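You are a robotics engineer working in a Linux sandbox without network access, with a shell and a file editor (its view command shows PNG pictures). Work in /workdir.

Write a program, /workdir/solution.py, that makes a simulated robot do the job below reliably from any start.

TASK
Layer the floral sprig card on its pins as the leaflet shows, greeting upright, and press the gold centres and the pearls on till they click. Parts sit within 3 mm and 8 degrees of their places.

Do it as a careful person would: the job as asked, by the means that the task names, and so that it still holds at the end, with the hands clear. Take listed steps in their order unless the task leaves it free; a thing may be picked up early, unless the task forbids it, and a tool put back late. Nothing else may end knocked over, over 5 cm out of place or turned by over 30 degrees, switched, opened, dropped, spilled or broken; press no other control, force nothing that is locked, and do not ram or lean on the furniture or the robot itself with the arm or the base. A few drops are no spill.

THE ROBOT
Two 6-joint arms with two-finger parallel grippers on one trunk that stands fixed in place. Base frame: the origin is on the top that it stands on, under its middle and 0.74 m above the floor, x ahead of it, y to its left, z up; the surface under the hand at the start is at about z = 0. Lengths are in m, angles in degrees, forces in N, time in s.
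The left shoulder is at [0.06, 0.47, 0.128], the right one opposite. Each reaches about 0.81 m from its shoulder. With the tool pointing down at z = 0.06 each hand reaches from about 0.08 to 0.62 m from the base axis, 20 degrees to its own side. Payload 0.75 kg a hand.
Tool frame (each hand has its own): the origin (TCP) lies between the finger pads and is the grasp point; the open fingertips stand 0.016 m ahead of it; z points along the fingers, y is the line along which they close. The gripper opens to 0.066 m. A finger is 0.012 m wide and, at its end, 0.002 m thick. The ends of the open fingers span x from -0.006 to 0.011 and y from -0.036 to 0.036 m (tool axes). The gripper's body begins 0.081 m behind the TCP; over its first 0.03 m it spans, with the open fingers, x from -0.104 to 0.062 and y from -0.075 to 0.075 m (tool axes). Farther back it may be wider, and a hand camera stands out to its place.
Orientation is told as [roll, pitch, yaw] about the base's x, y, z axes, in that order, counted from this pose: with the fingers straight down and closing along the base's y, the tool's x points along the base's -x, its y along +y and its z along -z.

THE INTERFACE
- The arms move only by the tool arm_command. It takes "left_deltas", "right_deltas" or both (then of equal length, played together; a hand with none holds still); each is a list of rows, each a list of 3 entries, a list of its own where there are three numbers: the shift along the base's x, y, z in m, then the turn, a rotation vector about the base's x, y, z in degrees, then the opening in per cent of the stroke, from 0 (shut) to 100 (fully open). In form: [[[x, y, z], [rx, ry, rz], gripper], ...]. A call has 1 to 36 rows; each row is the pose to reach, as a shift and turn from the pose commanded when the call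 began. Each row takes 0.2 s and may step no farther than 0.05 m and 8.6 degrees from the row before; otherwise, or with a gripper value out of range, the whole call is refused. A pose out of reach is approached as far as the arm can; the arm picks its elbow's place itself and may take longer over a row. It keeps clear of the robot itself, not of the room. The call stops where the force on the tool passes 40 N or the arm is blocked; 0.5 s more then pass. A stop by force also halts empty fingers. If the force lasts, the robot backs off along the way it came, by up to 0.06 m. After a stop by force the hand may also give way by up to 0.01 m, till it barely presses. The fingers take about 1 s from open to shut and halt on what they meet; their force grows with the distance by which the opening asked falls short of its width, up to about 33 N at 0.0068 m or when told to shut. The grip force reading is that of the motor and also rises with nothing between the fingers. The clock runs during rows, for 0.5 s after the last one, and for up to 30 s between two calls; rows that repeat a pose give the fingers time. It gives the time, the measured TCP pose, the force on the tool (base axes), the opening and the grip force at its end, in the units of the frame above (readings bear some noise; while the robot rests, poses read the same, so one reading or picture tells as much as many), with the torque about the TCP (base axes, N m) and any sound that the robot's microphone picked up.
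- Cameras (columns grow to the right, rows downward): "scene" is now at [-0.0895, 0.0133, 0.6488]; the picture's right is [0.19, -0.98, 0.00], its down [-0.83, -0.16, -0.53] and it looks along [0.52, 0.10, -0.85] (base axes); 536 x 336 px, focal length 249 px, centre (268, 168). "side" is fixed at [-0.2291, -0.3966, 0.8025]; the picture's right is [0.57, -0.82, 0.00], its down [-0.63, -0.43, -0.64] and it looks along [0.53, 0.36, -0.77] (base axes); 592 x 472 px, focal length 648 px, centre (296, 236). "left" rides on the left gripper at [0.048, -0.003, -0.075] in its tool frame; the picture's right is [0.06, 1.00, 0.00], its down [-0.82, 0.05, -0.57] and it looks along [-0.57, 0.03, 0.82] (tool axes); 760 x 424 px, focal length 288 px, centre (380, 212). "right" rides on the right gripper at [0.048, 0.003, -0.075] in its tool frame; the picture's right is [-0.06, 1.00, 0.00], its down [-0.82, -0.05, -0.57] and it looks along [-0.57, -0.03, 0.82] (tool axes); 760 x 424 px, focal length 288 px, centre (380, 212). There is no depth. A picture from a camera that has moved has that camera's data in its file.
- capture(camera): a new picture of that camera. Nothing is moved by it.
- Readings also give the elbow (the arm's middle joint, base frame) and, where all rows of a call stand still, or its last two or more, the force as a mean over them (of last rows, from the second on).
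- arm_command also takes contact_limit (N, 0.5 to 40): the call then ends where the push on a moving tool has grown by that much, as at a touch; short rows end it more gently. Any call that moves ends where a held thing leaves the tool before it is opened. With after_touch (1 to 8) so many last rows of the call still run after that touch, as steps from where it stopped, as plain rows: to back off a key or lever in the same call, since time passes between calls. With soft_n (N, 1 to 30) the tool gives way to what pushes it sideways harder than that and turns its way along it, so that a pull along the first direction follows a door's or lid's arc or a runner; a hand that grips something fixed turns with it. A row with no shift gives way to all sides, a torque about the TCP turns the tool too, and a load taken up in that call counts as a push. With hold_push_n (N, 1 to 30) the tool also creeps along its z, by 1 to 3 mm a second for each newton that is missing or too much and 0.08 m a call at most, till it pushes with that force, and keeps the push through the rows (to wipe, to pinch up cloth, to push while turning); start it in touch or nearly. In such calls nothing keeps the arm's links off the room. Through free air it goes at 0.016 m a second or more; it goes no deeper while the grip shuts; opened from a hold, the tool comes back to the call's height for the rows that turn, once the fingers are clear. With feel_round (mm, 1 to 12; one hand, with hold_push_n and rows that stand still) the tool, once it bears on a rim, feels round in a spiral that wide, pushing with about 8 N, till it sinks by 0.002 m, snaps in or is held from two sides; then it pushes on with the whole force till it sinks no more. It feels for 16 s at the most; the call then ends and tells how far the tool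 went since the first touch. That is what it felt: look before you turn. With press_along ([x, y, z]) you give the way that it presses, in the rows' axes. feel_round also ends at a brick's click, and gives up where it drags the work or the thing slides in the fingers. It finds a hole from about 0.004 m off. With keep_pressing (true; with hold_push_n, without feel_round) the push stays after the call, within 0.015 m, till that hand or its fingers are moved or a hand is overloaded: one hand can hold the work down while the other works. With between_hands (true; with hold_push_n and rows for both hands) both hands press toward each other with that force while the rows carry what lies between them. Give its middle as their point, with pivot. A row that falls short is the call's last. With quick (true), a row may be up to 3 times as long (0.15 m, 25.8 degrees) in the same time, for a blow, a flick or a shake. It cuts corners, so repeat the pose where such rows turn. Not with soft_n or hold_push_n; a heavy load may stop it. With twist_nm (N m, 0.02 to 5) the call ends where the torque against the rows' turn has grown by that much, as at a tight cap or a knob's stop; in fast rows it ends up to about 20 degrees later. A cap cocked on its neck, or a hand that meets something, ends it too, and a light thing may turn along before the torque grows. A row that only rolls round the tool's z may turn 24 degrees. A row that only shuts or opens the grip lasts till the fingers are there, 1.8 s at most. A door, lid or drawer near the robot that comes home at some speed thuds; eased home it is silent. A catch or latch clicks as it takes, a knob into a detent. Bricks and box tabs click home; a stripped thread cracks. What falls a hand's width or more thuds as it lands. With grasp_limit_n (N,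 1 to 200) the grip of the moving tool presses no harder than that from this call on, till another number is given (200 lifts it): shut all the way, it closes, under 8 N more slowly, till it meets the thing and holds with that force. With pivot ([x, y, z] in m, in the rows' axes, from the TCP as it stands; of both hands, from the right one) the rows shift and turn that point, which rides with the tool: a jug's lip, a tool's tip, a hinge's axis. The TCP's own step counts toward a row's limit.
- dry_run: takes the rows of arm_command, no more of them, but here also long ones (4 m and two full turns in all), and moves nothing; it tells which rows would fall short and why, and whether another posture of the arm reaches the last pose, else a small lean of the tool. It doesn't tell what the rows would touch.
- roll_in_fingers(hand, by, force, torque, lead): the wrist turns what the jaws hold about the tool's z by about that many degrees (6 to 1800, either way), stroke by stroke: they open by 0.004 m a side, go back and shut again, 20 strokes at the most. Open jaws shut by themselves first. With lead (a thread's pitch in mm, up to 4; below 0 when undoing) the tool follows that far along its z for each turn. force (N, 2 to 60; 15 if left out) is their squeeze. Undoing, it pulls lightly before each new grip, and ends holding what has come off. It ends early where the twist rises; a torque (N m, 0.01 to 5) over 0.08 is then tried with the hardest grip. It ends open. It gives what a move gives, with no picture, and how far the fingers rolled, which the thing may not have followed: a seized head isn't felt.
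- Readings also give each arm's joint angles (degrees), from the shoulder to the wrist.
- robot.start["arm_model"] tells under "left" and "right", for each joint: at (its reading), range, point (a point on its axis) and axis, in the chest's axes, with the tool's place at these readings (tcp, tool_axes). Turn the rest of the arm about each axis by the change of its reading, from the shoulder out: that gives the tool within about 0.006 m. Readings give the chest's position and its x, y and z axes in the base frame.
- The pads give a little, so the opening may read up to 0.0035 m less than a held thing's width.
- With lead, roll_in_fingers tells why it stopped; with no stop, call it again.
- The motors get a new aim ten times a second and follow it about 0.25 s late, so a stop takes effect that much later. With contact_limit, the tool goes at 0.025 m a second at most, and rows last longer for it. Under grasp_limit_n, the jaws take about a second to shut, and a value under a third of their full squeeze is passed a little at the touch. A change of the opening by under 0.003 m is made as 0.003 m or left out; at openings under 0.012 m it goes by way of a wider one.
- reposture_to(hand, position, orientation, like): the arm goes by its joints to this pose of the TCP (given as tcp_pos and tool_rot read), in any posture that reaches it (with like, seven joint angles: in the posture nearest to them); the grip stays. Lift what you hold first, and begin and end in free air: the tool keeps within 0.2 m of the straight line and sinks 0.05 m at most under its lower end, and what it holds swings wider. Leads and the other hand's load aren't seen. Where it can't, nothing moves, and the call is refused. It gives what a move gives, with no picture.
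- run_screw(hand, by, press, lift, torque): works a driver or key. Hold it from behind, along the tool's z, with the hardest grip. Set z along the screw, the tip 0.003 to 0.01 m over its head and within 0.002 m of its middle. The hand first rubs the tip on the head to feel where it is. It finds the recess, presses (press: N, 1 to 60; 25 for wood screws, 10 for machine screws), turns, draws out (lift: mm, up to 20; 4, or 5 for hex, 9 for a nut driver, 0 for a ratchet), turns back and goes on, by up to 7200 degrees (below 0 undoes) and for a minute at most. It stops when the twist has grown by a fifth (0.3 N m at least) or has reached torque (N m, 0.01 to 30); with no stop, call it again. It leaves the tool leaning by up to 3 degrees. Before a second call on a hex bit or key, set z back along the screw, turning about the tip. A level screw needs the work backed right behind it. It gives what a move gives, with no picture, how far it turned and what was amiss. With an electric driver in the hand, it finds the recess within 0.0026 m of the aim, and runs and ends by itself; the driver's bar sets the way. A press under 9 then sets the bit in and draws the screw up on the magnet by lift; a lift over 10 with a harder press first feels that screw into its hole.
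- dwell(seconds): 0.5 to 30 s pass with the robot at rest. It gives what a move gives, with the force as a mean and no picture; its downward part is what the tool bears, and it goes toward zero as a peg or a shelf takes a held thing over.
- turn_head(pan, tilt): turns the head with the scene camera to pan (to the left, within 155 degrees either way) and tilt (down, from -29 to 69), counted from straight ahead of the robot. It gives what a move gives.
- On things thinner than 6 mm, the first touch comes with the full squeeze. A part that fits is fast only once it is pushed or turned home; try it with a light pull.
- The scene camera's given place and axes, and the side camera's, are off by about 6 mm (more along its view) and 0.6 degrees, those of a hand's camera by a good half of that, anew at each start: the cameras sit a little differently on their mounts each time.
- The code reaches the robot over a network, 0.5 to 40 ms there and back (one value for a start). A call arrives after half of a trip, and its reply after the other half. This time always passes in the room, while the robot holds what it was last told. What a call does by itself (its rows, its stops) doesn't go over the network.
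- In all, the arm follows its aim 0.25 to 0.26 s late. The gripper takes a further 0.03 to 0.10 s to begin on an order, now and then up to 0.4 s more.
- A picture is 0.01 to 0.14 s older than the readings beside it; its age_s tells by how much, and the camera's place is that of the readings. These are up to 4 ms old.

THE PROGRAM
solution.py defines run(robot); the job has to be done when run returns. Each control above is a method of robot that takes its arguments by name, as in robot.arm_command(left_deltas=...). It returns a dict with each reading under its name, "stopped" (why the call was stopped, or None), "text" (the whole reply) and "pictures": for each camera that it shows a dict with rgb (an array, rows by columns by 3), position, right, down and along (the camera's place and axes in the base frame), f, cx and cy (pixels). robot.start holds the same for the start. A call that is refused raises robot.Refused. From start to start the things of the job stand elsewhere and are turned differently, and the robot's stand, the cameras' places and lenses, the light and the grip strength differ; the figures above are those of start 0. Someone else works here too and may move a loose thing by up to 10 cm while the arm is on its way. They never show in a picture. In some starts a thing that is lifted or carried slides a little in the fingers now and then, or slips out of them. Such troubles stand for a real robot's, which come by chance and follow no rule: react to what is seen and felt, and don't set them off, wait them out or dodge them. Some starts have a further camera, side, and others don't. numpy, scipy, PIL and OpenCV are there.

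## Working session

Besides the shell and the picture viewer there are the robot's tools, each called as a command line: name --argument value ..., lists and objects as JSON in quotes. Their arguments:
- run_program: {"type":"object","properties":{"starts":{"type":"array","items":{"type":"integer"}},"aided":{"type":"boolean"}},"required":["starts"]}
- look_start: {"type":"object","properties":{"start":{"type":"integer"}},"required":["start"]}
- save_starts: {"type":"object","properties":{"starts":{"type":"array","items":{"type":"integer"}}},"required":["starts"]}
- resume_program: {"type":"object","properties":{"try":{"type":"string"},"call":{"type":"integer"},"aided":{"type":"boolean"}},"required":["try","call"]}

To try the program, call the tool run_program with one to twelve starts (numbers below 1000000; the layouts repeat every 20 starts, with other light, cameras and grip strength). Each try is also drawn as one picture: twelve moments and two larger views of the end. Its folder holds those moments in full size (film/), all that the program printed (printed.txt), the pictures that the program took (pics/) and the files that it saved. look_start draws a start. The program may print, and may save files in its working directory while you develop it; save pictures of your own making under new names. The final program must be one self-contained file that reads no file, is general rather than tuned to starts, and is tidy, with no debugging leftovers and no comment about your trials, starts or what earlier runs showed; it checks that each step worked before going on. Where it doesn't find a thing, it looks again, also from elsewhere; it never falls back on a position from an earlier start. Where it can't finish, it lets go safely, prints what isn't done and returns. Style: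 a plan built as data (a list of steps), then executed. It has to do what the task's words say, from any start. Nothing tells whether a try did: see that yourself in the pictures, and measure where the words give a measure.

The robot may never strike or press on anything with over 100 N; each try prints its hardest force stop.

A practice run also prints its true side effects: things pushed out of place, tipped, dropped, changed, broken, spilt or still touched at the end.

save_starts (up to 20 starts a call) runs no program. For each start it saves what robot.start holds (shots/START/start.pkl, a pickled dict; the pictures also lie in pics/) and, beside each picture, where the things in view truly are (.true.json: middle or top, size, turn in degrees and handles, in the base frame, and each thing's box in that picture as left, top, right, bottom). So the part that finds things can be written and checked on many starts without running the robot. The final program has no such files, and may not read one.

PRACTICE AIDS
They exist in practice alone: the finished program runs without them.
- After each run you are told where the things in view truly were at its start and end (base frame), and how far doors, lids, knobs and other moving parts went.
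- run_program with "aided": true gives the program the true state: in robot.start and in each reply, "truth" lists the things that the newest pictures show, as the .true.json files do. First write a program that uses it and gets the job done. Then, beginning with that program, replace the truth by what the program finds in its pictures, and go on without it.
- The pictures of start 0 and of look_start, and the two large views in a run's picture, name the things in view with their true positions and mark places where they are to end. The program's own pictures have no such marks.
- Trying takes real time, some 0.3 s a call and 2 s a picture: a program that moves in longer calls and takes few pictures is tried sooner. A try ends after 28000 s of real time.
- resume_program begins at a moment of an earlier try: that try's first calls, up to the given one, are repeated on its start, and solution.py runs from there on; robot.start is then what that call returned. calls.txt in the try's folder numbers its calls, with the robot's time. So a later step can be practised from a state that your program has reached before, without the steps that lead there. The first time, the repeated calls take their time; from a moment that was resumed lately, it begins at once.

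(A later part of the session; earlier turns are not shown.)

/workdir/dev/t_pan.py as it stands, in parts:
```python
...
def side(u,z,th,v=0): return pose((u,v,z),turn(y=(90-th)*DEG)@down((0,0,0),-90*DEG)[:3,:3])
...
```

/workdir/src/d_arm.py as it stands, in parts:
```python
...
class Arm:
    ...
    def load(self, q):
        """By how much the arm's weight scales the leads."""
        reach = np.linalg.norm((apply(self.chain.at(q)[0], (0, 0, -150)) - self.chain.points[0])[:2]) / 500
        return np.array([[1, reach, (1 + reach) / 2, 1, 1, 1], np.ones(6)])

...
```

```bash
cd /workdir; cat src/f_panel.py src/g_parts.py src/h_plan.py
```

```text
# ---------------------------------------------------------------- the panel

HALF_PANEL = 82.3
WATCH = down((-45, -12, 125), -90 * DEG)


def under_edge(frame, edge, slope, opening):
    """The right hand, sloping down to the left, with an edge (x, z in the frame) on its lower finger."""
    slope = slope * DEG
    x, z = edge - 13 * np.array([np.cos(slope), np.sin(slope)]) + opening / 2 * np.array([-np.sin(slope), np.cos(slope)])
    return frame @ pose((x, 0, z), turn(y=np.pi / 2 - slope)) @ down((0, 0, 0), -90 * DEG)


def on_table(where):
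    return pose((*where[:2, 3], 0), turn(z=heading(where)))


def take_panel(bench, panel):
    """Lifts the panel's right edge with one finger until the fingers can shut on its faces."""
    arm, helper = bench.arms['right'], bench.arms['left']
    helper.travel(down(panel.pose[:3, 3] + [30, -10, 90], -90 * DEG))
    if not bench.examine(bench.look(helper), panel, 25):
        raise Trouble('the panel is not where it was')
    bench.park(helper)

    def hand(out, up, slope, opening):
        return under_edge(on_table(panel.pose), np.array([HALF_PANEL + out, panel.pose[2, 3] + up]), slope, opening)

    arm.travel(hand(60, 60, 50, 40), opening=40)
    bench.look(arm)
    arm.travel(hand(20, 25, 50, 40), speed=25)
    bench.look(arm)
    arm.travel(hand(17, 7, 50, 40))
    if not bench.look(arm).matches[panel].good(0.3):
        raise Trouble('the panel is not where it was')
    arm.settle(hand(15, 1.5, 50, 40), (2.5, 1, 2, 3), stride=4, shake=False)
    arm.follow([hand(out, 1.5, 50, 40) for out in np.linspace(13, 0, 6)])
    heights = np.linspace(3, 56, 24)
    slopes, openings = np.interp(heights, (3, 56), (50, 24)), np.interp(heights, (3, 56), (40, 16))
    arm.follow([hand(-14 * (h / 57) ** 2, h, s, w) for h, s, w in zip(heights, slopes, openings)], openings)
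    openings = np.linspace(14, 2, 7)
    arm.follow([hand(-13.5, 56, 24, w) for w in openings], openings)
    arm.squeeze(20)
    if not 0.3 < arm.opening < 4:
        raise Trouble('the panel is not in the fingers')
    flat = inverse(under_edge(np.eye(4), np.array([HALF_PANEL, 0]), 0, 2))
    arm.held, arm.grip, arm.grip_doubt, arm.squash = panel, flat, spread(3, 3, 2, 2), 1.0
    arm.travel(raised(arm.hand, 45), speed=15)


def thread_panel(bench, panel):
    """Sets the sloping panel on its first pin, while the left hand's camera watches."""
    arm, helper = bench.arms['right'], bench.arms['left']
    *pin, top = PINS['pink']

    def goal(height):
        return pose((*pin, height), turn(y=-20.5 * DEG)) @ pose(-panel.shape.holes[0]) @ inverse(arm.grip)

    def hole():
        return apply(arm.grip, panel.shape.holes[0])

    arm.travel(goal(top + 38), goal(top + 20), speed=15)
    helper.travel(WATCH)
    for height, tolerance in ((10, (1.5, 2, 1.5, 0.8)), (3, (0.7, 1, 1.5, 0.6)), (3, (0.6, 1, 1.5, 0.6))):
        if not bench.look(helper, arm).matches[panel].good():
            raise Trouble('the panel is not in the fingers')
        arm.settle(arm.swung(goal(top - 1), height + 1, hole()), tolerance, hole())
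    bench.look(helper, arm)
    arm.swing(top - 4 - apply(arm.hand, hole())[2], hole())
    bench.look(helper, arm)
    print('hole', apply(arm.hand, hole()) - PINS['pink'])
    arm.settle(goal(29), (1.5, 1, 2, 1), hole(), stride=3, tries=4, shake=False)
    bench.look(helper, arm)
    print('hole', apply(arm.hand, hole()) - PINS['pink'])


def lower_panel(bench, panel):
    """Lets the panel's right edge down on the lower finger, and draws the finger out."""
    arm = bench.arms['right']
    arm.held = None
    angles = np.linspace(20.5, 5, 26)
    edges = [(PINS['pink'][0] - 39.3 * np.cos(a) + 2 * HALF_PANEL * np.cos(a), CARD_TOP + 2 * HALF_PANEL * np.sin(a)) for a in angles * DEG]
    slopes, openings = np.interp(angles, (5, 20.5), (50, 20.5)), np.interp(angles, (5, 19, 20.5), (40, 14, 8))
    arm.follow([under_edge(np.eye(4), np.array(e), s, w) for e, s, w in zip(edges, slopes, openings)], openings)
    arm.follow([under_edge(np.eye(4), np.add(edges[-1], (out, 0)), 50, 40) for out in np.linspace(2, 20, 10)])
    arm.travel(raised(arm.hand, 50), speed=15)
    panel.pose, panel.doubt = pose((0, 0, CARD_TOP + 0.3)), spread(1, 1, 1, 1)


# ---------------------------------------------------------------- taking and threading the small parts

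BODY = np.array([(x, y * side, -97) for x, y in ((-107, 40), (-30, 75), (25, 75), (62, 25)) for side in (1, -1)])


@dataclass
class Hold:
    """How a kind of part is held."""
    yaws: tuple         # of the hand on the part, in degrees
    height: float       # of the fingertips above the part's underside
    force: float
    drop: float = 0     # how far above its seat it is let go
    give: float = 0     # for a springy part: by how much it is squeezed


def clearance(hand, opening, points):
    """The least distance from the points to the fingers and the gap between them."""
    x, y, z = apply(inverse(hand), points).T
    back = np.maximum(-z, 0)
    outside = [np.maximum(x - 4.85 - 0.19 * back, -4.85 - 0.375 * back - x), abs(y) - opening / 2 - 2.14 - 0.49 * back, z]
    return np.linalg.norm(np.maximum(outside, 0), axis=0).min()


def strain(arm, hand, opening, obstacles):
    """How awkward this pose is for the arm."""
    q = arm.posture(raised(hand, 35))
    if q is None:
        return np.inf
    body = apply(hand, BODY)
    to_leaflet = np.min(215 + 0.45 * body[:, 2] - body[:, 1])
    return (ramp(q[2], 55 * DEG, 22 * DEG) + 0.2 * abs(q[5]) + 10 * ramp(to_leaflet, 12, -10)
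            + 10 * ramp(clearance(hand, opening, obstacles), 7, 0) ** 2)


def choose_grasp(bench, thing, target, hold):
    """The arm, the hand's pose on the thing, and the target turned by the thing's symmetry to suit the hand."""
    period = 2 * np.pi if thing.shape.printed else max(thing.shape.period, 20 * DEG)
    turns = [pose(rot=turn(z=angle)) for angle in np.arange(round(2 * np.pi / period)) * period]
    obstacles = np.vstack([bench.posts, *(apply(t.pose, t.shape.points) for t in bench.known()[2:] if t is not thing)])
    around = [obstacles[np.linalg.norm((obstacles - where[:3, 3])[:, :2], axis=1) > 8] for where in (thing.pose, target)]
    best = (np.inf,)
    for lean, yaw, arm in product((0, 6, -6, 12, -12, 18, -18), np.multiply(hold.yaws, DEG), bench.arms.values()):
        if abs(lean) / 20 >= best[0]:
            break
        middle, width = thing.shape.span(np.array([0, 0, hold.height]), yaw)
        grasp = down(middle, yaw) @ pose(rot=turn(y=lean * DEG))
        picks = [strain(arm, thing.pose @ t @ grasp, width + 14, around[0]) for t in turns]
        places = [strain(arm, raised(target, hold.drop) @ t @ grasp, width + 8, around[1]) for t in turns]
        cost = min(picks) + min(places) + abs(lean) / 20
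        if cost < best[0]:
            first, last = turns[np.argmin(picks)], turns[np.argmin(places)]
            best = cost, arm, first @ grasp, target @ last @ inverse(first), width
    if len(best) == 1:
        raise Trouble('it is out of reach')
    return best[1:]


def pick(bench, arm, thing, grasp, width, hold):
    arm.carry(raised(thing.pose @ grasp, 35), 60)
    if not bench.examine(bench.look(arm), thing, 25):
        raise Trouble('it is not where it was')
    arm.travel(raised(thing.pose @ grasp, 5), opening=width + 14)
    if not bench.look(arm).matches[thing].good(0.35):
        raise Trouble('it is not where it was')
    arm.settle(thing.pose @ grasp, (0.9, 1, 2, 2), tries=4)
    arm.squeeze(hold.force, width - hold.give if hold.give else 0)
    print('   width', round(width, 1), 'opening', round(arm.opening, 1), 'pinch', arm.pinch)
    if arm.opening < 0.6 * width:
        raise Trouble('the fingers missed it')
    arm.held, arm.squash = thing, min(1, (arm.opening + 0.8) / width) if hold.give else 1
    arm.note_grip(replace(thing, doubt=spread(0.8, 0.4, 2, 2)))
    arm.grip[1, 3] = inverse(grasp)[1, 3]
    arm.settle(raised(arm.hand, 8), (2, 2.5, 3, 3), stride=3, tries=4, shake=False)
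    arm.travel(raised(arm.hand, 20))
    check_grip(bench, arm)


def check_grip(bench, arm, touched=False):
    if not bench.look(arm, touched=touched).matches[arm.held].good(0.35):
        raise Trouble('it is no longer in the fingers')


def hand_for(arm, target, height):
    """The hand's pose that has the held thing over its target, with its underside at that height."""
    return raised(target, height - target[2, 3]) @ inverse(arm.grip)


def astray(arm, target):
    """How far the held thing's worst hole is from its pin, and the height of its highest hole."""
    holes = arm.held.shape.holes
    now = apply(arm.hand @ arm.grip, holes)
    return np.linalg.norm((now - apply(target, holes))[:, :2], axis=1).max(), now[:, 2].max()


def aim(bench, arm, target, top):
    """Brings the held thing to just above its pins."""
    lever = max(np.linalg.norm(arm.held.shape.holes, axis=1).max(), 10)
    tolerance = (0.6, 1, min(2, 60 / lever), 25 / lever)
    for _ in range(5):
        check_grip(bench, arm)
        before, point = arm.q, arm.grip[:3, 3]
        met = arm.settle(arm.swung(hand_for(arm, target, top - 0.5), 3, point), tolerance, point, tries=6)
        if met and abs(arm.q - before).max() < 0.35 * DEG:
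            return


def thread(bench, arm, target, top, depth):
    """Lowers the held thing onto its pins, till its underside is at that depth under their tops."""
    arm.carry(hand_for(arm, target, top + 8))
    for _ in range(4):
        aim(bench, arm, target, top)
        arm.swing(top - 3 - (arm.hand @ arm.grip)[2, 3], arm.grip[:3, 3])
        for sunk in np.linspace(3, depth, 2 + int(depth / 10)):
            arm.settle(hand_for(arm, target, top - sunk), (1.5, 1.2, 3, 3), arm.grip[:3, 3], 4, stride=3.5, shake=False)
            check_grip(bench, arm, touched=True)
            off, height = astray(arm, target)
            print('   sunk', sunk, 'off', round(off, 1), 'depth', round(top - height, 1))
            if off > 2 or height > top - sunk + 2:
                break
        else:
            return
        arm.settle(raised(arm.hand, top + 5 - height), (2, 2, 3, 3), stride=4, shake=False)
    raise Trouble('it would not go on its pins')


def let_go(arm):
    arm.held = None
    arm.fingers(arm.opening + 9)
    arm.settle(raised(arm.hand, 6), (2.5, 3, 3, 3), stride=4, tries=2, shake=False)
    arm.travel(raised(arm.hand, 25))
    arm.fingers(60)


def lay(bench, step, thing):
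    arm, grasp, target, width = choose_grasp(bench, thing, step.target(thing), step.hold)
    print(thing.name, arm.side, 'pick yaw', heading(thing.pose @ grasp @ pose(rot=np.diag([1, -1, -1]))) / DEG, 'place yaw', heading(target @ grasp @ pose(rot=np.diag([1, -1, -1]))) / DEG, 'lean', 180 - tilt(grasp) / DEG)
    bench.make_way(arm)
    pick(bench, arm, thing, grasp, width, step.hold)
    thread(bench, arm, target, step.top, step.top - step.seat - step.hold.drop)
    let_go(arm)
    thing.pose, thing.doubt, thing.placed = target, spread(0.7, 1.5, 3, 5), True
    view = bench.look(arm)
    print('placed', difference(thing.pose, target) / [1, 1, 1, DEG, DEG, DEG], view.matches[thing])


def press_on(bench, step, thing):
    arm, grasp, target, width = choose_grasp(bench, thing, step.target(thing), step.hold)
    print(thing.name, arm.side, 'pick yaw', heading(thing.pose @ grasp @ pose(rot=np.diag([1, -1, -1]))) / DEG, 'place yaw', heading(target @ grasp @ pose(rot=np.diag([1, -1, -1]))) / DEG, 'lean', 180 - tilt(grasp) / DEG)
    bench.make_way(arm)
    pick(bench, arm, thing, grasp, width, step.hold)
    arm.carry(hand_for(arm, target, step.top + 8))
    aim(bench, arm, target, step.top)
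    arm.swing(step.top - 3 - (arm.hand @ arm.grip)[2, 3], arm.grip[:3, 3])
    check_grip(bench, arm)
    start = arm.q
    for force in (3, 6, 10, 15, 20, 25, 30):
        reply = arm.push(start, force)
        print('   push', force, (arm.hand @ arm.grip)[:3, 3] - target[:3, 3], (difference(arm.hand, arm.truly(start)[0])[3:] / DEG).round(1), arm.force, {k: v for k, v in reply.items() if 'sound' in k or 'heard' in k})
        if 'click' in reply['text']:
            break
    arm.push(arm.q, 0)
    check_grip(bench, arm, True)
    let_go(arm)
    thing.pose, thing.doubt, thing.placed = target, spread(0.5, 3, 2, 0), True
    view = bench.look(arm)
    print('placed', difference(thing.pose, target) / [1, 1, 1, DEG, DEG, DEG], view.matches[thing])


# ---------------------------------------------------------------- the plan

@dataclass
class Step:
    action: object
    part: str
    hold: Hold
    pins: tuple
    seat: float         # height of the part's underside when it is home
    angle: float = 0    # degrees

    @property
    def top(self):
        return max(PINS[pin][2] for pin in self.pins)

    def target(self, thing):
        middle = np.mean([PINS[pin] for pin in self.pins], axis=0) - thing.shape.holes.mean(axis=0)
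        return pose((*middle[:2], self.seat), turn(z=self.angle * DEG))


STEM = Hold((0, 180), -1.5, 7, drop=3.5)
LEAVES = Hold((0,), -1.5, 6, drop=3.5)
LARGE = Hold((-18, 18), 3.5, 12, drop=2.8, give=5)
SMALL = Hold((-18, 18), 4, 12, drop=4, give=3.5)
BANNER = Hold((0, 180), -0.5, 8, drop=3)
CAP = Hold((0,), 5.5, 30)

PLAN = [
    Step(lay, 'stem', STEM, ('pink', 'orange', 'yellow'), 16.3),
    Step(lay, 'leaves', LEAVES, ('pink',), 19.4, 108),
    Step(lay, 'leaves', LEAVES, ('orange',), 19.4, 82),
    Step(lay, 'leaves', LEAVES, ('yellow',), 19.4, 64.6),
    Step(lay, 'large pink', LARGE, ('pink',), 21.9, 0),
    Step(lay, 'large orange', LARGE, ('orange',), 21.9, 18),
    Step(lay, 'large yellow', LARGE, ('yellow',), 21.9, 36),
    Step(lay, 'small pink', SMALL, ('pink',), 25.6, 36),
    Step(lay, 'small orange', SMALL, ('orange',), 25.6, 54),
    Step(lay, 'small yellow', SMALL, ('yellow',), 25.6, 0),
    Step(press_on, 'centre', CAP, ('pink',), 29.5),
    Step(press_on, 'centre', CAP, ('orange',), 29.5),
    Step(press_on, 'centre', CAP, ('yellow',), 29.5),
    Step(lay, 'banner', BANNER, ('left', 'right'), 16.3),
    Step(press_on, 'pearl', CAP, ('left',), 21.3),
    Step(press_on, 'pearl', CAP, ('right',), 21.3),
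]


def part_for(bench, step):
    """Of the loose parts that fit the step, the one farthest from the robot."""
    loose = [thing for thing in bench.things.values() if thing.name.startswith(step.part) and not thing.placed]
    if all(thing.pose is None for thing in loose):
        bench.search(loose[0], np.array([0, 140]))
    return max((thing for thing in loose if thing.pose is not None), key=lambda thing: thing.pose[1, 3])
```

```bash
cd /workdir; cat dev/build.sh dev/harness.py dev/p3.py dev/p4.py dev/show.py dev/rl.py
```

```text
#!/bin/bash
# build.sh [main file]: dev build with the harness; with no argument, the final program
cd /workdir
if [ -n "$1" ]; then cat src/[a-z]_*.py dev/harness.py dev/$1 > solution.py; else cat src/[a-z]_*.py > solution.py; fi
python3 -m py_compile solution.py

# ---- dev harness
import pickle, time, os
np.set_printoptions(precision=2, suppress=True, linewidth=220, legacy='1.25')
VERBOSE = True
class Rec:
    def __init__(s, robot): s.r = robot; s.start = robot.start; s.Refused = robot.Refused; s.n = 0; s.npic = 0; s.looks = []; s.truth = None; s.moves = []; s.wr = []
    def __getattr__(s, k):
        if k.startswith('__'): raise AttributeError(k)
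        f = getattr(s.r, k)
        def g(**kw):
            out = f(**kw); s.n += 1
            if k == 'capture': s.pic = out['pictures'][kw['camera']]; s.truth = out.get('truth'); s.npic += 1
            else:
                s.last = out
                extra = [l for l in out['text'].split('\n') if not l.startswith(('left_', 'right_', 'chest', 'head', 'clock', 'right joints', 'left joints'))]
                if extra: print('   call', s.n, extra)
            return out
        return g
_look = Bench.look
def look(b, arm, *a, **k):
    r = b.robot
    st = dict(side=arm.side, hand=arm.hand, doubt=arm.doubt(), mount=arm.mount, grey=arm.grey, opening=arm.opening, held=arm.held and arm.held.name, squash=arm.squash, grip=arm.grip, grip_doubt=arm.grip_doubt,
              things={n: (t.pose, t.doubt, t.placed) for n, t in b.things.items()}, rough=[t.name for t in b.rough], q=arm.q, other={s: (o.hand, o.held and o.held.name, o.grip, o.opening) for s, o in b.arms.items()})
    v = _look(b, arm, *a, **k)
    st.update(call=r.n, pic={**r.pic, 'rgb': cv2.imencode('.png', r.pic['rgb'])[1]}, truth=r.truth, after=arm.hand, grip_after=arm.grip, things_after={n: t.pose for n, t in b.things.items()}); r.looks.append(st)
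    e = difference(arm.hand, st['hand']); st['other_after'] = {s: (o.hand, o.held and o.held.name, o.grip, o.opening) for s, o in b.arms.items()}; h = a[0] if a else arm
    if VERBOSE: print(f'  look {len(r.looks)-1} call {r.n} {arm.side[0]} at', arm.hand[:3, 3].round(), 'innov', e[:3], 'hits', sum(m.hits for m in v.matches.values()), '/', sum(m.shown for m in v.matches.values()),
        *(('grip', h.grip[:3, 3], 'is', (h.hand @ h.grip)[:3, 3], Rotation.from_matrix((h.hand @ h.grip)[:3, :3]).as_euler('xyz', degrees=True).round(1), v.matches[h.held].hits, v.matches[h.held].shown) if h.held and h.held in v.matches else ()))
    return v
Bench.look = look
_send = Arm.send
def send(a, orders, *x, **k):
    q0 = a.q; o0 = a.order; out = _send(a, orders, *x, **k)
    a.robot.moves.append((a.robot.n, a.side, len(orders), q0, o0, a.q, a.order, a.leads.mean(0), a.hand, a.force, a.opening)); a.robot.wr.append((a.side, a.order - a.q, a.chain.at(a.q)[1], a.chain.at(a.q)[0], a.force, a.from_base[:3, :3] @ out[a.side + '_wrist_torque'])); return out
Arm.send = send
_settle = Arm.settle
def settle(a, goal, tol, *x, **k):
    n = len(a.robot.moves); pt = np.array(k.get('point', x[0] if x else (0, 0, 0)), float); e0 = apply(goal, pt) - apply(a.hand, pt); ok = _settle(a, goal, tol, *x, **k)
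    E = np.array([e0] + [apply(goal, pt) - apply(m[8], pt) for m in a.robot.moves[n:]])
    if VERBOSE: print('  settle', ok, 'xy', np.hypot(E[:, 0], E[:, 1]).round(1), 'z', E[:, 2].round(1), 'rot', (difference(goal, a.hand)[3:] / DEG).round(1), 'F', a.force.round())
    return ok
Arm.settle = settle
def checkpoint(b, name):
    r = b.robot; b.robot = None
    for a in b.arms.values(): a.robot = None
    open(f'ck_{name}.pkl', 'wb').write(pickle.dumps(dump(b))); b.robot = r
    for a in b.arms.values(): a.robot = r
    print('CHECKPOINT', name, 'call', r.n)
def dump(b):
    return dict(bench={k: v for k, v in vars(b).items() if k not in ('things', 'card', 'mat', 'rough', 'arms', 'robot') and isinstance(v, (np.ndarray, int, float, str))}, things={n: {k: v for k, v in vars(t).items() if k != 'shape'} for n, t in b.things.items()}, rough=[t.name for t in b.rough],
        arms={s: {**{k: v for k, v in vars(a).items() if k not in ('robot', 'chain', 'errors', 'held')}, 'held': a.held and a.held.name, 'errors': vars(a.errors), 'chain': vars(a.chain)} for s, a in b.arms.items()})
def restore(r, path):
    d = pickle.load(open(path, 'rb')); b = Bench.__new__(Bench); vars(b).update(d['bench']); b.robot = r; b.things = kit(); b.card, b.mat = b.things['card'], b.things['mat']
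    for n, t in d['things'].items():
        if n in b.things: vars(b.things[n]).update({k: t[k] for k in ('pose', 'doubt', 'placed')})
    b.rough = {b.things[n] for n in d['rough']}; b.arms = {}
    for s, x in d['arms'].items():
        a = b.arms[s] = Arm.__new__(Arm); vars(a).update(x); a.robot = r; a.held = x['held'] and b.things[x['held']]
        a.errors = Errors(); vars(a.errors).update(x['errors']); a.chain = Chain.__new__(Chain); vars(a.chain).update(x['chain'])
    return b
def run(robot):
    r = Rec(robot); t0 = time.time()
    try: main(r)
    except Exception:
        import traceback; print(traceback.format_exc()[-1500:])
    finally:
        pickle.dump((r.looks, r.moves), open('data.pkl', 'wb')); pickle.dump(r.wr, open('wr.pkl', 'wb')); print('calls', r.n, 'pics', r.npic, 'real', round(time.time() - t0))
def tr(b, name):
    r = b.robot; out = []
    for t in r.truth or []:
        if name in t['name']: out.append((apply(TRUE_BASE(r), 1e3 * np.array(t['centre'])).round(1), round(t['yaw'] + 90, 1), t['tilt'], t['foot_top_z']))
    return out
def TRUE_BASE(r): return r.base
def main(r):
    b = Bench(r); b.survey(list(b.things.values())[2:])
    p = [t for t in r.start['truth'] if t['name'] == 'inked panel'][0]['centre']; r.base = b.true_base = pose((1e3*p[1]-230, -(1e3*p[0]+10), 0), turn(z=90*DEG))
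    for arm in b.arms.values(): print(b.find_fingers(arm), arm.mount[:3, 3])
    a, l = b.arms['right'], b.arms['left']
    for p, yaw in (((20, -10, 90), -70), ((60, 0, 60), 0), ((170, 40, 70), -20)):
        a.travel(down(p, yaw * DEG)); b.look(a)
    b.park(a)
    for goal in (down((-60, 0, 60), np.pi), WATCH):
        l.travel(goal); b.look(l)
    checkpoint(b, 'cal')
    panel = b.things['panel']
    take_panel(b, panel); checkpoint(b, 'took')
    thread_panel(b, panel); checkpoint(b, 'thr')
    lower_panel(b, panel); panel.placed = True
    v = b.look(l); print(panel.pose[:3, 3], v.matches[panel]); checkpoint(b, 'panel')
    for k, step in enumerate(PLAN):
        t = part_for(b, step); step.action(b, step, t); print('truth', tr(b, t.name.split()[0][:3] if t.name[0] == 'l' and t.name[1] == 'e' else t.name)); checkpoint(b, str(k))
def main(r):
    b = restore(r, '/workdir/runs/022_start0/ck_8.pkl'); r.base = b.true_base
    for k, step in list(enumerate(PLAN))[9:]:
        t = part_for(b, step); step.action(b, step, t); print('truth', tr(b, step.part)); checkpoint(b, str(k))
exec(open('/workdir/dev/lib.py').read())
def mkview(st,after=True):
    pic={**st['pic'],'rgb':cv2.imdecode(st['pic']['rgb'],1)}
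    hand=st['after'] if after else st['hand']
    v=View(pic,st['grey'],hand@st['mount']); v.hide_fingers(hand,st['opening'])
    v.balance(BARE_MAT); T=kit()
    for n,t in T.items():
        if n in st['things']:
            t.pose=st['things_after'][n] if after else st['things'][n][0]; t.doubt=st['things'][n][1]; t.placed=st['things'][n][2]
    if st['held']: T[st['held']].pose=hand@(st['grip_after'] if after else st['grip'])
    if st['held']: t=T[st['held']]; t.shape=t.shape.gripped(unit(st['grip_after'][1,:3]*[1,1,0]),st.get('squash',1))
    for side,(h,held,grip,w) in st.get('other_after',{}).items():
        if side!=st['side'] and held: T[held].pose=h@grip
    return v,T
if __name__=='__main__':
    looks,moves=load(sys.argv[1]); ims=[]
    opts=dict(a.split('=') for a in sys.argv[2:] if '=' in a); z=float(opts.get('z',1)); crop=eval(opts.get('crop','None'))
    for k in [int(a) for a in sys.argv[2:] if '=' not in a]:
        v,T=mkview(looks[k])
        if opts.get('raw'): v.free[:]=1; T={}
        im=draw(v,T.values(),z)
        if not opts.get('raw'):
            for p in PINS.values():
                px=v.project(np.array([p]))[0]
                if abs(px).max()<2000: cv2.circle(im,tuple(np.round(((px+.5)*z-.5)*16).astype(int)),24,(0,0,255),-1,cv2.LINE_AA,4)
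        if crop: im=im[int(crop[1]*z):int(crop[3]*z),int(crop[0]*z):int(crop[2]*z)].copy()
        cv2.putText(im,str(k),(5,22),0,.8,(255,0,0),2); ims.append(im)
    sheet(ims,'s',int(opts.get('cols',2)),rot=False)
"""Replays looks offline: rl.py RUN k k ..."""
import sys; exec(open('/workdir/dev/show.py').read().split("if __name__")[0])
class A(Arm):
    def __init__(s,st):
        s.st=st; s.side=st['side']; s.mount=st['mount']; s.grey=st['grey']; s.opening=st['opening']; s.grip=st['grip']; s.grip_doubt=st['grip_doubt']; s.squash=st.get('squash',1); s.h=st['hand']; s.held=None
    hand=property(lambda s:s.h)
    def doubt(s): return s.st['doubt']
    def learn(s,hand,*a): s.h=hand
def replay(st,**kw):
    b=Bench.__new__(Bench); b.things=kit(); b.card,b.mat=b.things['card'],b.things['mat']
    for n,(p,d,pl) in st['things'].items(): t=b.things[n]; t.pose,t.doubt,t.placed=p,d,pl
    b.rough={b.things[n] for n in st['rough']}; a=A(st); a.held=st['held'] and b.things[st['held']]; b.arms={a.side:a}
    b.picture=lambda c:{**st['pic'],'rgb':cv2.imdecode(st['pic']['rgb'],1)}
    v=b.look(a,**kw); return b,a,v
if __name__=='__main__':
    looks,moves=load(sys.argv[1])
    for k in map(int,sys.argv[2:]):
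        st=looks[k]; t0=time.time(); b,a,v=replay(st)
        print(k,'d',difference(a.hand,st['after'])[:3],round(time.time()-t0,2),'s',*((st['held'],a.grip[:3,3],'was',st['grip_after'][:3,3],Rotation.from_matrix((a.hand@a.grip)[:3,:3]).as_euler('xyz',degrees=True)) if a.held else ()),{t.name:(m.hits,int(m.shown)) for t,m in v.matches.items()})
```

```bash
cd /workdir; ls runs/023_start0 runs/023_start0/film | head -60; ls shots; cat dev/lib.py; cat shots/0/pics/000_side.true.json | head -c 5000
```

```text
runs/023_start0:
calls.txt
ck_10.pkl
ck_11.pkl
ck_9.pkl
data.pkl
film
film.png
pics
printed.txt
solution.py
wr.pkl

runs/023_start0/film:
00_364s.png
01_384s.png
02_405s.png
03_426s.png
04_450s.png
05_482s.png
06_482s.png
07_509s.png
08_537s.png
09_566s.png
10_596s.png
11_600s.png
0
1
10
11
12
13
14
15
16
17
18
19
2
3
4
5
6
7
8
9
import sys,pickle,json,time,glob,os; sys.path.insert(0,'/workdir/dev')
exec(compile(''.join(open(f).read() for f in sorted(glob.glob('/workdir/src/[a-y]_*.py'))),'/tmp/all.py','exec')); open('/tmp/all.py','w').write(''.join(open(f).read() for f in sorted(glob.glob('/workdir/src/[a-y]_*.py'))))
from ld import sheet,load,plot
np.set_printoptions(precision=2,suppress=True,linewidth=220,legacy='1.25')
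def draw(view,things,zoom=1):
    im=view.rgb.copy(); im[view.free<.5]*=np.array([1,1,1.6]); im=cv2.resize(np.clip(im,0,255).astype(np.uint8),None,fx=zoom,fy=zoom,interpolation=cv2.INTER_CUBIC)
    for t in things:
        if t.pose is None: continue
        for p in view.project(apply(t.pose,t.shape.outline(view.eye(t.pose))[0])):
            if abs(p).max()<2000: cv2.circle(im,tuple(np.round(((p+.5)*zoom-.5)*16).astype(int)),10,(0,255,255),-1,cv2.LINE_AA,4)
    return im
{"time_s": 0.0, "things": [{"name": "inked panel", "centre": [0.198, 0.22, 0.024], "size": [0.164, 0.114, 0.002], "yaw": -90.0, "tilt": 0, "foot_top_z": [0.023, 0.025], "box": [68, 172, 192, 259]}, {"name": "sprig stem", "centre": [0.325, 0.223, 0.023], "size": [0.15, 0.055, 0.003], "yaw": -90.0, "tilt": 0, "foot_top_z": [0.021, 0.024], "box": [138, 154, 221, 182]}, {"name": "leaf pair", "centre": [0.343, -0.305, 0.022], "size": [0.066, 0.019, 0.002], "yaw": -90.0, "tilt": 0, "foot_top_z": [0.021, 0.024], "box": [446, 295, 488, 320]}, {"name": "large pink blossom", "centre": [0.255, -0.227, 0.026], "size": [0.043, 0.044, 0.01], "yaw": -90.0, "tilt": 0, "foot_top_z": [0.021, 0.031], "box": [373, 307, 405, 335]}, {"name": "small pink blossom", "centre": [0.167, -0.156, 0.025], "size": [0.031, 0.032, 0.009], "yaw": -90.0, "tilt": 0, "foot_top_z": [0.021, 0.03], "box": [300, 330, 323, 351]}, {"name": "leaf pair", "centre": [0.255, -0.305, 0.022], "size": [0.066, 0.019, 0.002], "yaw": -90.0, "tilt": 0, "foot_top_z": [0.021, 0.024], "box": [418, 338, 462, 365]}, {"name": "large orange blossom", "centre": [0.167, -0.227, 0.026], "size": [0.038, 0.038, 0.01], "yaw": -90.0, "tilt": 0, "foot_top_z": [0.021, 0.031], "box": [342, 354, 371, 380]}, {"name": "small orange blossom", "centre": [0.343, -0.156, 0.025], "size":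 [0.027, 0.028, 0.009], "yaw": -90.0, "tilt": 0, "foot_top_z": [0.021, 0.03], "box": [368, 250, 386, 265]}, {"name": "leaf pair", "centre": [0.167, -0.305, 0.022], "size": [0.066, 0.019, 0.002], "yaw": -90.0, "tilt": 0, "foot_top_z": [0.021, 0.024], "box": [386, 386, 432, 416]}, {"name": "large yellow blossom", "centre": [0.343, -0.227, 0.026], "size": [0.033, 0.034, 0.01], "yaw": -90.0, "tilt": 0, "foot_top_z": [0.021, 0.031], "box": [407, 270, 430, 289]}, {"name": "small yellow blossom", "centre": [0.255, -0.156, 0.025], "size": [0.024, 0.024, 0.009], "yaw": -90.0, "tilt": 0, "foot_top_z": [0.021, 0.03], "box": [338, 290, 354, 305]}, {"name": "greeting banner", "centre": [0.366, -0.01, 0.025], "size": [0.108, 0.018, 0.005], "yaw": -90.0, "tilt": 0, "foot_top_z": [0.023, 0.028], "box": [275, 191, 339, 229]}, {"name": "gold flower centre", "centre": [0.355, -0.097, 0.016], "size": [0.013, 0.013, 0.014], "yaw": 70.0, "tilt": 0, "foot_top_z": [0.009, 0.023], "box": [344, 236, 352, 247]}, {"name": "gold flower centre", "centre": [0.387, -0.114, 0.016], "size": [0.013, 0.013, 0.014], "yaw": -179.0, "tilt": 0, "foot_top_z": [0.009, 0.023], "box": [363, 228, 372, 239]}, {"name": "gold flower centre", "centre": [0.31, -0.01, 0.016], "size": [0.013, 0.013, 0.014], "yaw": -90.0, "tilt": 0, "foot_top_z": [0.009, 0.023], "box": [282, 230, 291, 241]}, {"name": "white pearl", "centre": [0.38, 0.124, 0.015], "size": [0.012, 0.012, 0.012], "yaw": 123.0, "tilt": 0, "foot_top_z": [0.009, 0.021], "box": [243, 172, 250, 181]}]}
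```

View /workdir/start0/pics/000_side.png

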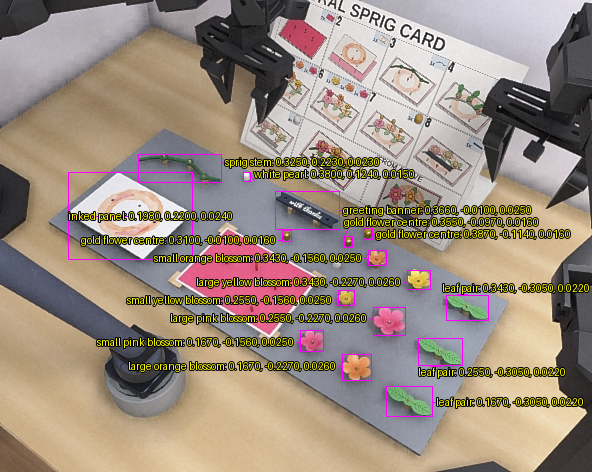

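```bash
cd /workdir; cat > dev/lay.py <<'E'
import json,glob,numpy as np
np.set_printoptions(precision=0,suppress=True,linewidth=250,legacy='1.25')
for s in range(20):
    T={}
    for f in glob.glob(f'shots/{s}/pics/*.true.json'):
        for t in json.load(open(f))['things']: T[(t['name'],tuple(t['centre']))]=t
    T=list(T.values()); p=[t for t in T if t['name']=='inked panel']
    if not p: print(s,'no panel'); continue
    p=p[0]; c=np.array(p['centre'])*1e3; a=np.radians(p['yaw']+90)
    def uv(t):
        d=np.array(t['centre'])*1e3-c; u,v=-d[1],d[0]
        return (round(u*np.cos(a)+v*np.sin(a)-230),round(-u*np.sin(a)+v*np.cos(a)-10))
    print(s,'panel',c[:2],p['yaw'],'ban',[(uv(t),t['yaw']) for t in T if 'banner' in t['name']],'gold',[uv(t) for t in T if 'gold' in t['name']],'pearl',[uv(t) for t in T if 'pearl' in t['name']], 'yaws',sorted({t['yaw'] for t in T if 'gold' not in t['name'] and 'pearl' not in t['name']}), len(glob.glob(f'shots/{s}/pics/*side.png')))
    print('     ',{t['name'].replace(' blossom',''):uv(t) for t in T if 'blossom' in t['name']}, {t['name'] for t in T}-{'inked panel','sprig stem','leaf pair','greeting banner','gold flower centre','white pearl'}-{t['name'] for t in T if 'blossom' in t['name']})
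E
python3 dev/lay.py
```

```text
0 panel [198. 220.] -90.0 ban [((0, 158), -90.0)] gold [(87, 147), (104, 179), (0, 102)] pearl [(-134, 172)] yaws [-90.0] 1
      {'large pink': (217, 47), 'small pink': (146, -41), 'large orange': (217, -41), 'small orange': (146, 135), 'large yellow': (217, 135), 'small yellow': (146, 47)} set()
1 panel [198. 220.] -90.0 ban [((0, 158), -90.0)] gold [(-172, 177), (-50, 102), (0, 102)] pearl [(50, 102)] yaws [-90.0] 1
      {'large pink': (217, 47), 'small pink': (146, -41), 'large orange': (217, -41), 'small orange': (146, 135), 'large yellow': (217, 135), 'small yellow': (146, 47)} set()
2 panel [248. 270.] -90.0 ban [((0, 158), -90.0)] gold [(-177, 170), (-142, 170), (0, 102)] pearl [(225, 177)] yaws [-90.0] 1
      {'large pink': (217, 47), 'small pink': (146, -41), 'large orange': (217, -41), 'small orange': (146, 135), 'large yellow': (217, 135), 'small yellow': (146, 47)} set()
3 panel [198. 220.] -90.0 ban [((0, 158), -90.0)] gold [(-100, 102), (-124, 159), (80, 156)] pearl [(51, 176)] yaws [-90.0] 1
      {'large pink': (217, 47), 'small pink': (146, -41), 'large orange': (217, -41), 'small orange': (146, 135), 'large yellow': (217, 135), 'small yellow': (146, 47)} set()
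4 panel [248. 270.] -90.0 ban [((0, 158), -90.0)] gold [(-143, 165), (143, 180), (-110, 154)] pearl [(33, 99)] yaws [-90.0] 1
      {'large pink': (217, 47), 'small pink': (146, -41), 'large orange': (217, -41), 'small orange': (146, 135), 'large yellow': (217, 135), 'small yellow': (146, 47)} set()
5 panel [298. 220.] -90.0 ban [((0, 158), -90.0)] gold [(-112, 168), (-50, 102), (0, 102)] pearl [(98, 163)] yaws [-90.0] 1
      {'large pink': (217, 47), 'small pink': (146, -41), 'large orange': (217, -41), 'small orange': (146, 135), 'large yellow': (217, 135), 'small yellow': (146, 47)} set()
6 panel [198. 220.] -90.0 ban [((0, 158), -90.0)] gold [(-100, 102), (91, 143), (-190, 177)] pearl [(-70, 158)] yaws [-90.0] 1
      {'large pink': (217, 47), 'small pink': (146, -41), 'large orange': (217, -41), 'small orange': (146, 135), 'large yellow': (217, 135), 'small yellow': (146, 47)} set()
7 panel [248. 270.] -90.0 ban [((0, 158), -90.0)] gold [(-114, 168), (35, 118), (80, 140)] pearl [(129, 170)] yaws [-90.0] 1
      {'large pink': (217, 47), 'small pink': (146, -41), 'large orange': (217, -41), 'small orange': (146, 135), 'large yellow': (217, 135), 'small yellow': (146, 47)} set()
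8 panel [148. 220.] -90.0 ban [((0, 158), -90.0)] gold [(-100, 102), (-87, 156), (88, 168)] pearl [(40, 176)] yaws [-90.0] 1
      {'large pink': (217, 47), 'small pink': (146, -41), 'large orange': (217, -41), 'small orange': (146, 135), 'large yellow': (217, 135), 'small yellow': (146, 47)} set()
9 panel [148. 220.] -90.0 ban [((0, 158), -90.0)] gold [(83, 160), (-50, 102), (-104, 168)] pearl [(50, 102)] yaws [-90.0] 1
      {'large pink': (217, 47), 'small pink': (146, -41), 'large orange': (217, -41), 'small orange': (146, 135), 'large yellow': (217, 135), 'small yellow': (146, 47)} set()
10 panel [248. 220.] -90.0 ban [((0, 158), -90.0)] gold [(100, 134), (-50, 102), (38, 95)] pearl [(-94, 153)] yaws [-90.0] 1
      {'large pink': (217, 47), 'small pink': (146, -41), 'large orange': (217, -41), 'small orange': (146, 135), 'large yellow': (217, 135), 'small yellow': (146, 47)} set()
11 panel [198. 220.] -90.0 ban [((0, 158), -90.0)] gold [(105, 167), (-133, 174), (0, 102)] pearl [(-65, 163)] yaws [-90.0] 1
      {'large pink': (217, 47), 'small pink': (146, -41), 'large orange': (217, -41), 'small orange': (146, 135), 'large yellow': (217, 135), 'small yellow': (146, 47)} set()
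12 panel [198. 220.] -90.0 ban [((0, 158), -90.0)] gold [(-205, 166), (-101, 171), (0, 102)] pearl [(210, 178)] yaws [-90.0] 1
      {'large pink': (217, 47), 'small pink': (146, -41), 'large orange': (217, -41), 'small orange': (146, 135), 'large yellow': (217, 135), 'small yellow': (146, 47)} set()
13 panel [198. 220.] -90.0 ban [((0, 158), -90.0)] gold [(-100, 102), (78, 159), (0, 102)] pearl [(170, 178)] yaws [-90.0] 1
      {'large pink': (217, 47), 'small pink': (146, -41), 'large orange': (217, -41), 'small orange': (146, 135), 'large yellow': (217, 135), 'small yellow': (146, 47)} set()
14 panel [198. 220.] -90.0 ban [((0, 158), -90.0)] gold [(-119, 165), (-50, 102), (195, 178)] pearl [(92, 171)] yaws [-90.0] 1
      {'large pink': (217, 47), 'small pink': (146, -41), 'large orange': (217, -41), 'small orange': (146, 135), 'large yellow': (217, 135), 'small yellow': (146, 47)} set()
15 panel [248. 270.] -90.0 ban [((0, 158), -90.0)] gold [(-94, 176), (-50, 102), (0, 102)] pearl [(50, 179)] yaws [-90.0] 1
      {'large pink': (217, 47), 'small pink': (146, -41), 'large orange': (217, -41), 'small orange': (146, 135), 'large yellow': (217, 135), 'small yellow': (146, 47)} set()
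16 panel [198. 220.] -90.0 ban [((0, 158), -90.0)] gold [(-100, 102), (87, 158), (55, 122)] pearl [(-65, 154)] yaws [-90.0] 1
      {'large pink': (217, 47), 'small pink': (146, -41), 'large orange': (217, -41), 'small orange': (146, 135), 'large yellow': (217, 135), 'small yellow': (146, 47)} set()
17 panel [198. 220.] -90.0 ban [((0, 158), -90.0)] gold [(-100, 102), (76, 172), (-126, 176)] pearl [(-71, 156)] yaws [-90.0] 1
      {'large pink': (217, 47), 'small pink': (146, -41), 'large orange': (217, -41), 'small orange': (146, 135), 'large yellow': (217, 135), 'small yellow': (146, 47)} set()
18 panel [198. 220.] -90.0 ban [((0, 158), -90.0)] gold [(-210, 170), (106, 147), (81, 179)] pearl [(-106, 166)] yaws [-90.0] 1
      {'large pink': (217, 47), 'small pink': (146, -41), 'large orange': (217, -41), 'small orange': (146, 135), 'large yellow': (217, 135), 'small yellow': (146, 47)} set()
19 panel [198. 220.] -90.0 ban [((0, 158), -90.0)] gold [(-187, 167), (-78, 174), (82, 126)] pearl [(153, 176)] yaws [-90.0] 1
      {'large pink': (217, 47), 'small pink': (146, -41), 'large orange': (217, -41), 'small orange': (146, 135), 'large yellow': (217, 135), 'small yellow': (146, 47)} set()
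```

View /workdir/runs/023_start0/film.png

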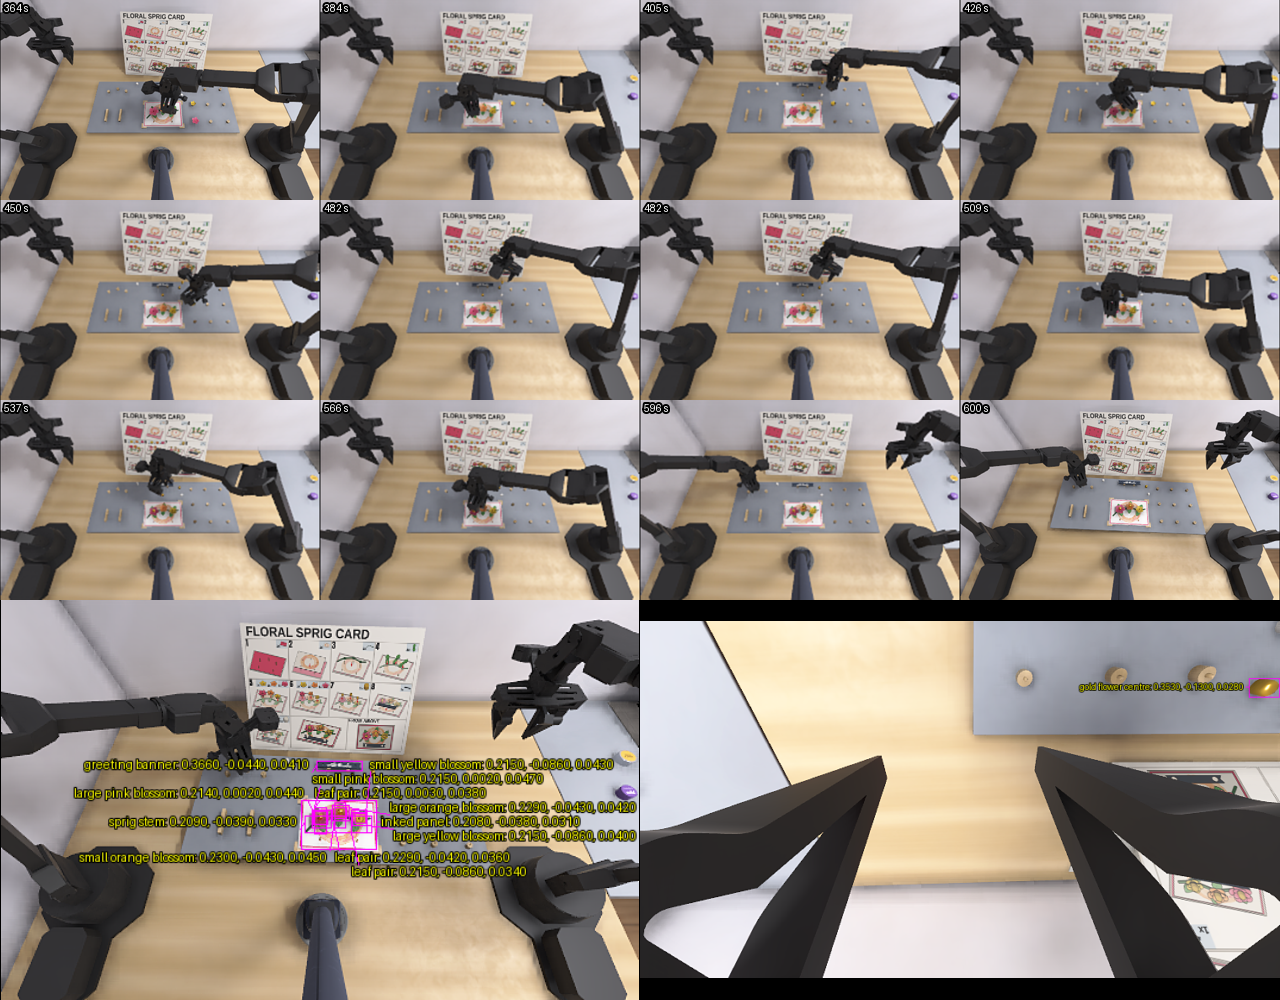

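```bash
cd /workdir; python3 dev/show.py 023_start0 24 25 8 16 raw=1 cols=2; cat dev/ld.py
```

```text
import pickle, numpy as np, cv2
from PIL import Image
def load(run): return pickle.load(open(f'/workdir/runs/{run}/data.pkl','rb'))
def sheet(ims,out,cols=2,scale=1.0,rot=True,crop=None):
    L=[]
    for a in ims:
        i=Image.fromarray(np.ascontiguousarray(a))
        if crop: i=i.crop(crop)
        if rot: i=i.rotate(180)
        if scale!=1: i=i.resize((int(i.width*scale),int(i.height*scale)),Image.BICUBIC)
        L.append(i)
    w=max(i.width for i in L);h=max(i.height for i in L)
    W=Image.new('RGB',(w*cols,h*((len(L)+cols-1)//cols)))
    for j,i in enumerate(L): W.paste(i,((j%cols)*w,(j//cols)*h))
    W.save('/workdir/v/'+out+'.png')
def plot(panels,out,cols=3,W=560,H=380):
    ims=[]; COL=[(200,0,0),(0,140,0),(0,0,220),(200,120,0),(150,0,150),(0,150,150)]
    for title,series in panels:
        im=np.full((H,W,3),255,np.uint8)
        X=np.concatenate([np.asarray(s[0],float) for s in series]);Y=np.concatenate([np.asarray(s[1],float) for s in series])
        x0,x1,y0,y1=X.min(),X.max()+1e-9,Y.min(),Y.max()+1e-9
        f=lambda x,y:(int(60+(x-x0)/(x1-x0)*(W-75)),int(H-30-(y-y0)/(y1-y0)*(H-55)))
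        for t in np.linspace(0,1,5):
            cv2.line(im,f(x0,y0+t*(y1-y0)),f(x1,y0+t*(y1-y0)),(220,220,220)); cv2.putText(im,f'{y0+t*(y1-y0):.2f}',(0,f(x0,y0+t*(y1-y0))[1]),0,.4,(0,0,0))
            cv2.line(im,f(x0+t*(x1-x0),y0),f(x0+t*(x1-x0),y1),(220,220,220)); cv2.putText(im,f'{x0+t*(x1-x0):.2f}',(f(x0+t*(x1-x0),y0)[0]-25,H-10),0,.4,(0,0,0))
        for s,c in zip(series,COL*5):
            pts=[f(x,y) for x,y in zip(s[0],s[1])]
            if len(s)<3: cv2.polylines(im,[np.array(pts)],False,c,1,cv2.LINE_AA)
            for p in pts: cv2.circle(im,p,2,c,-1)
        cv2.putText(im,title,(60,15),0,.5,(0,0,0)); ims.append(im)
    sheet(ims,out,cols,rot=False)
```

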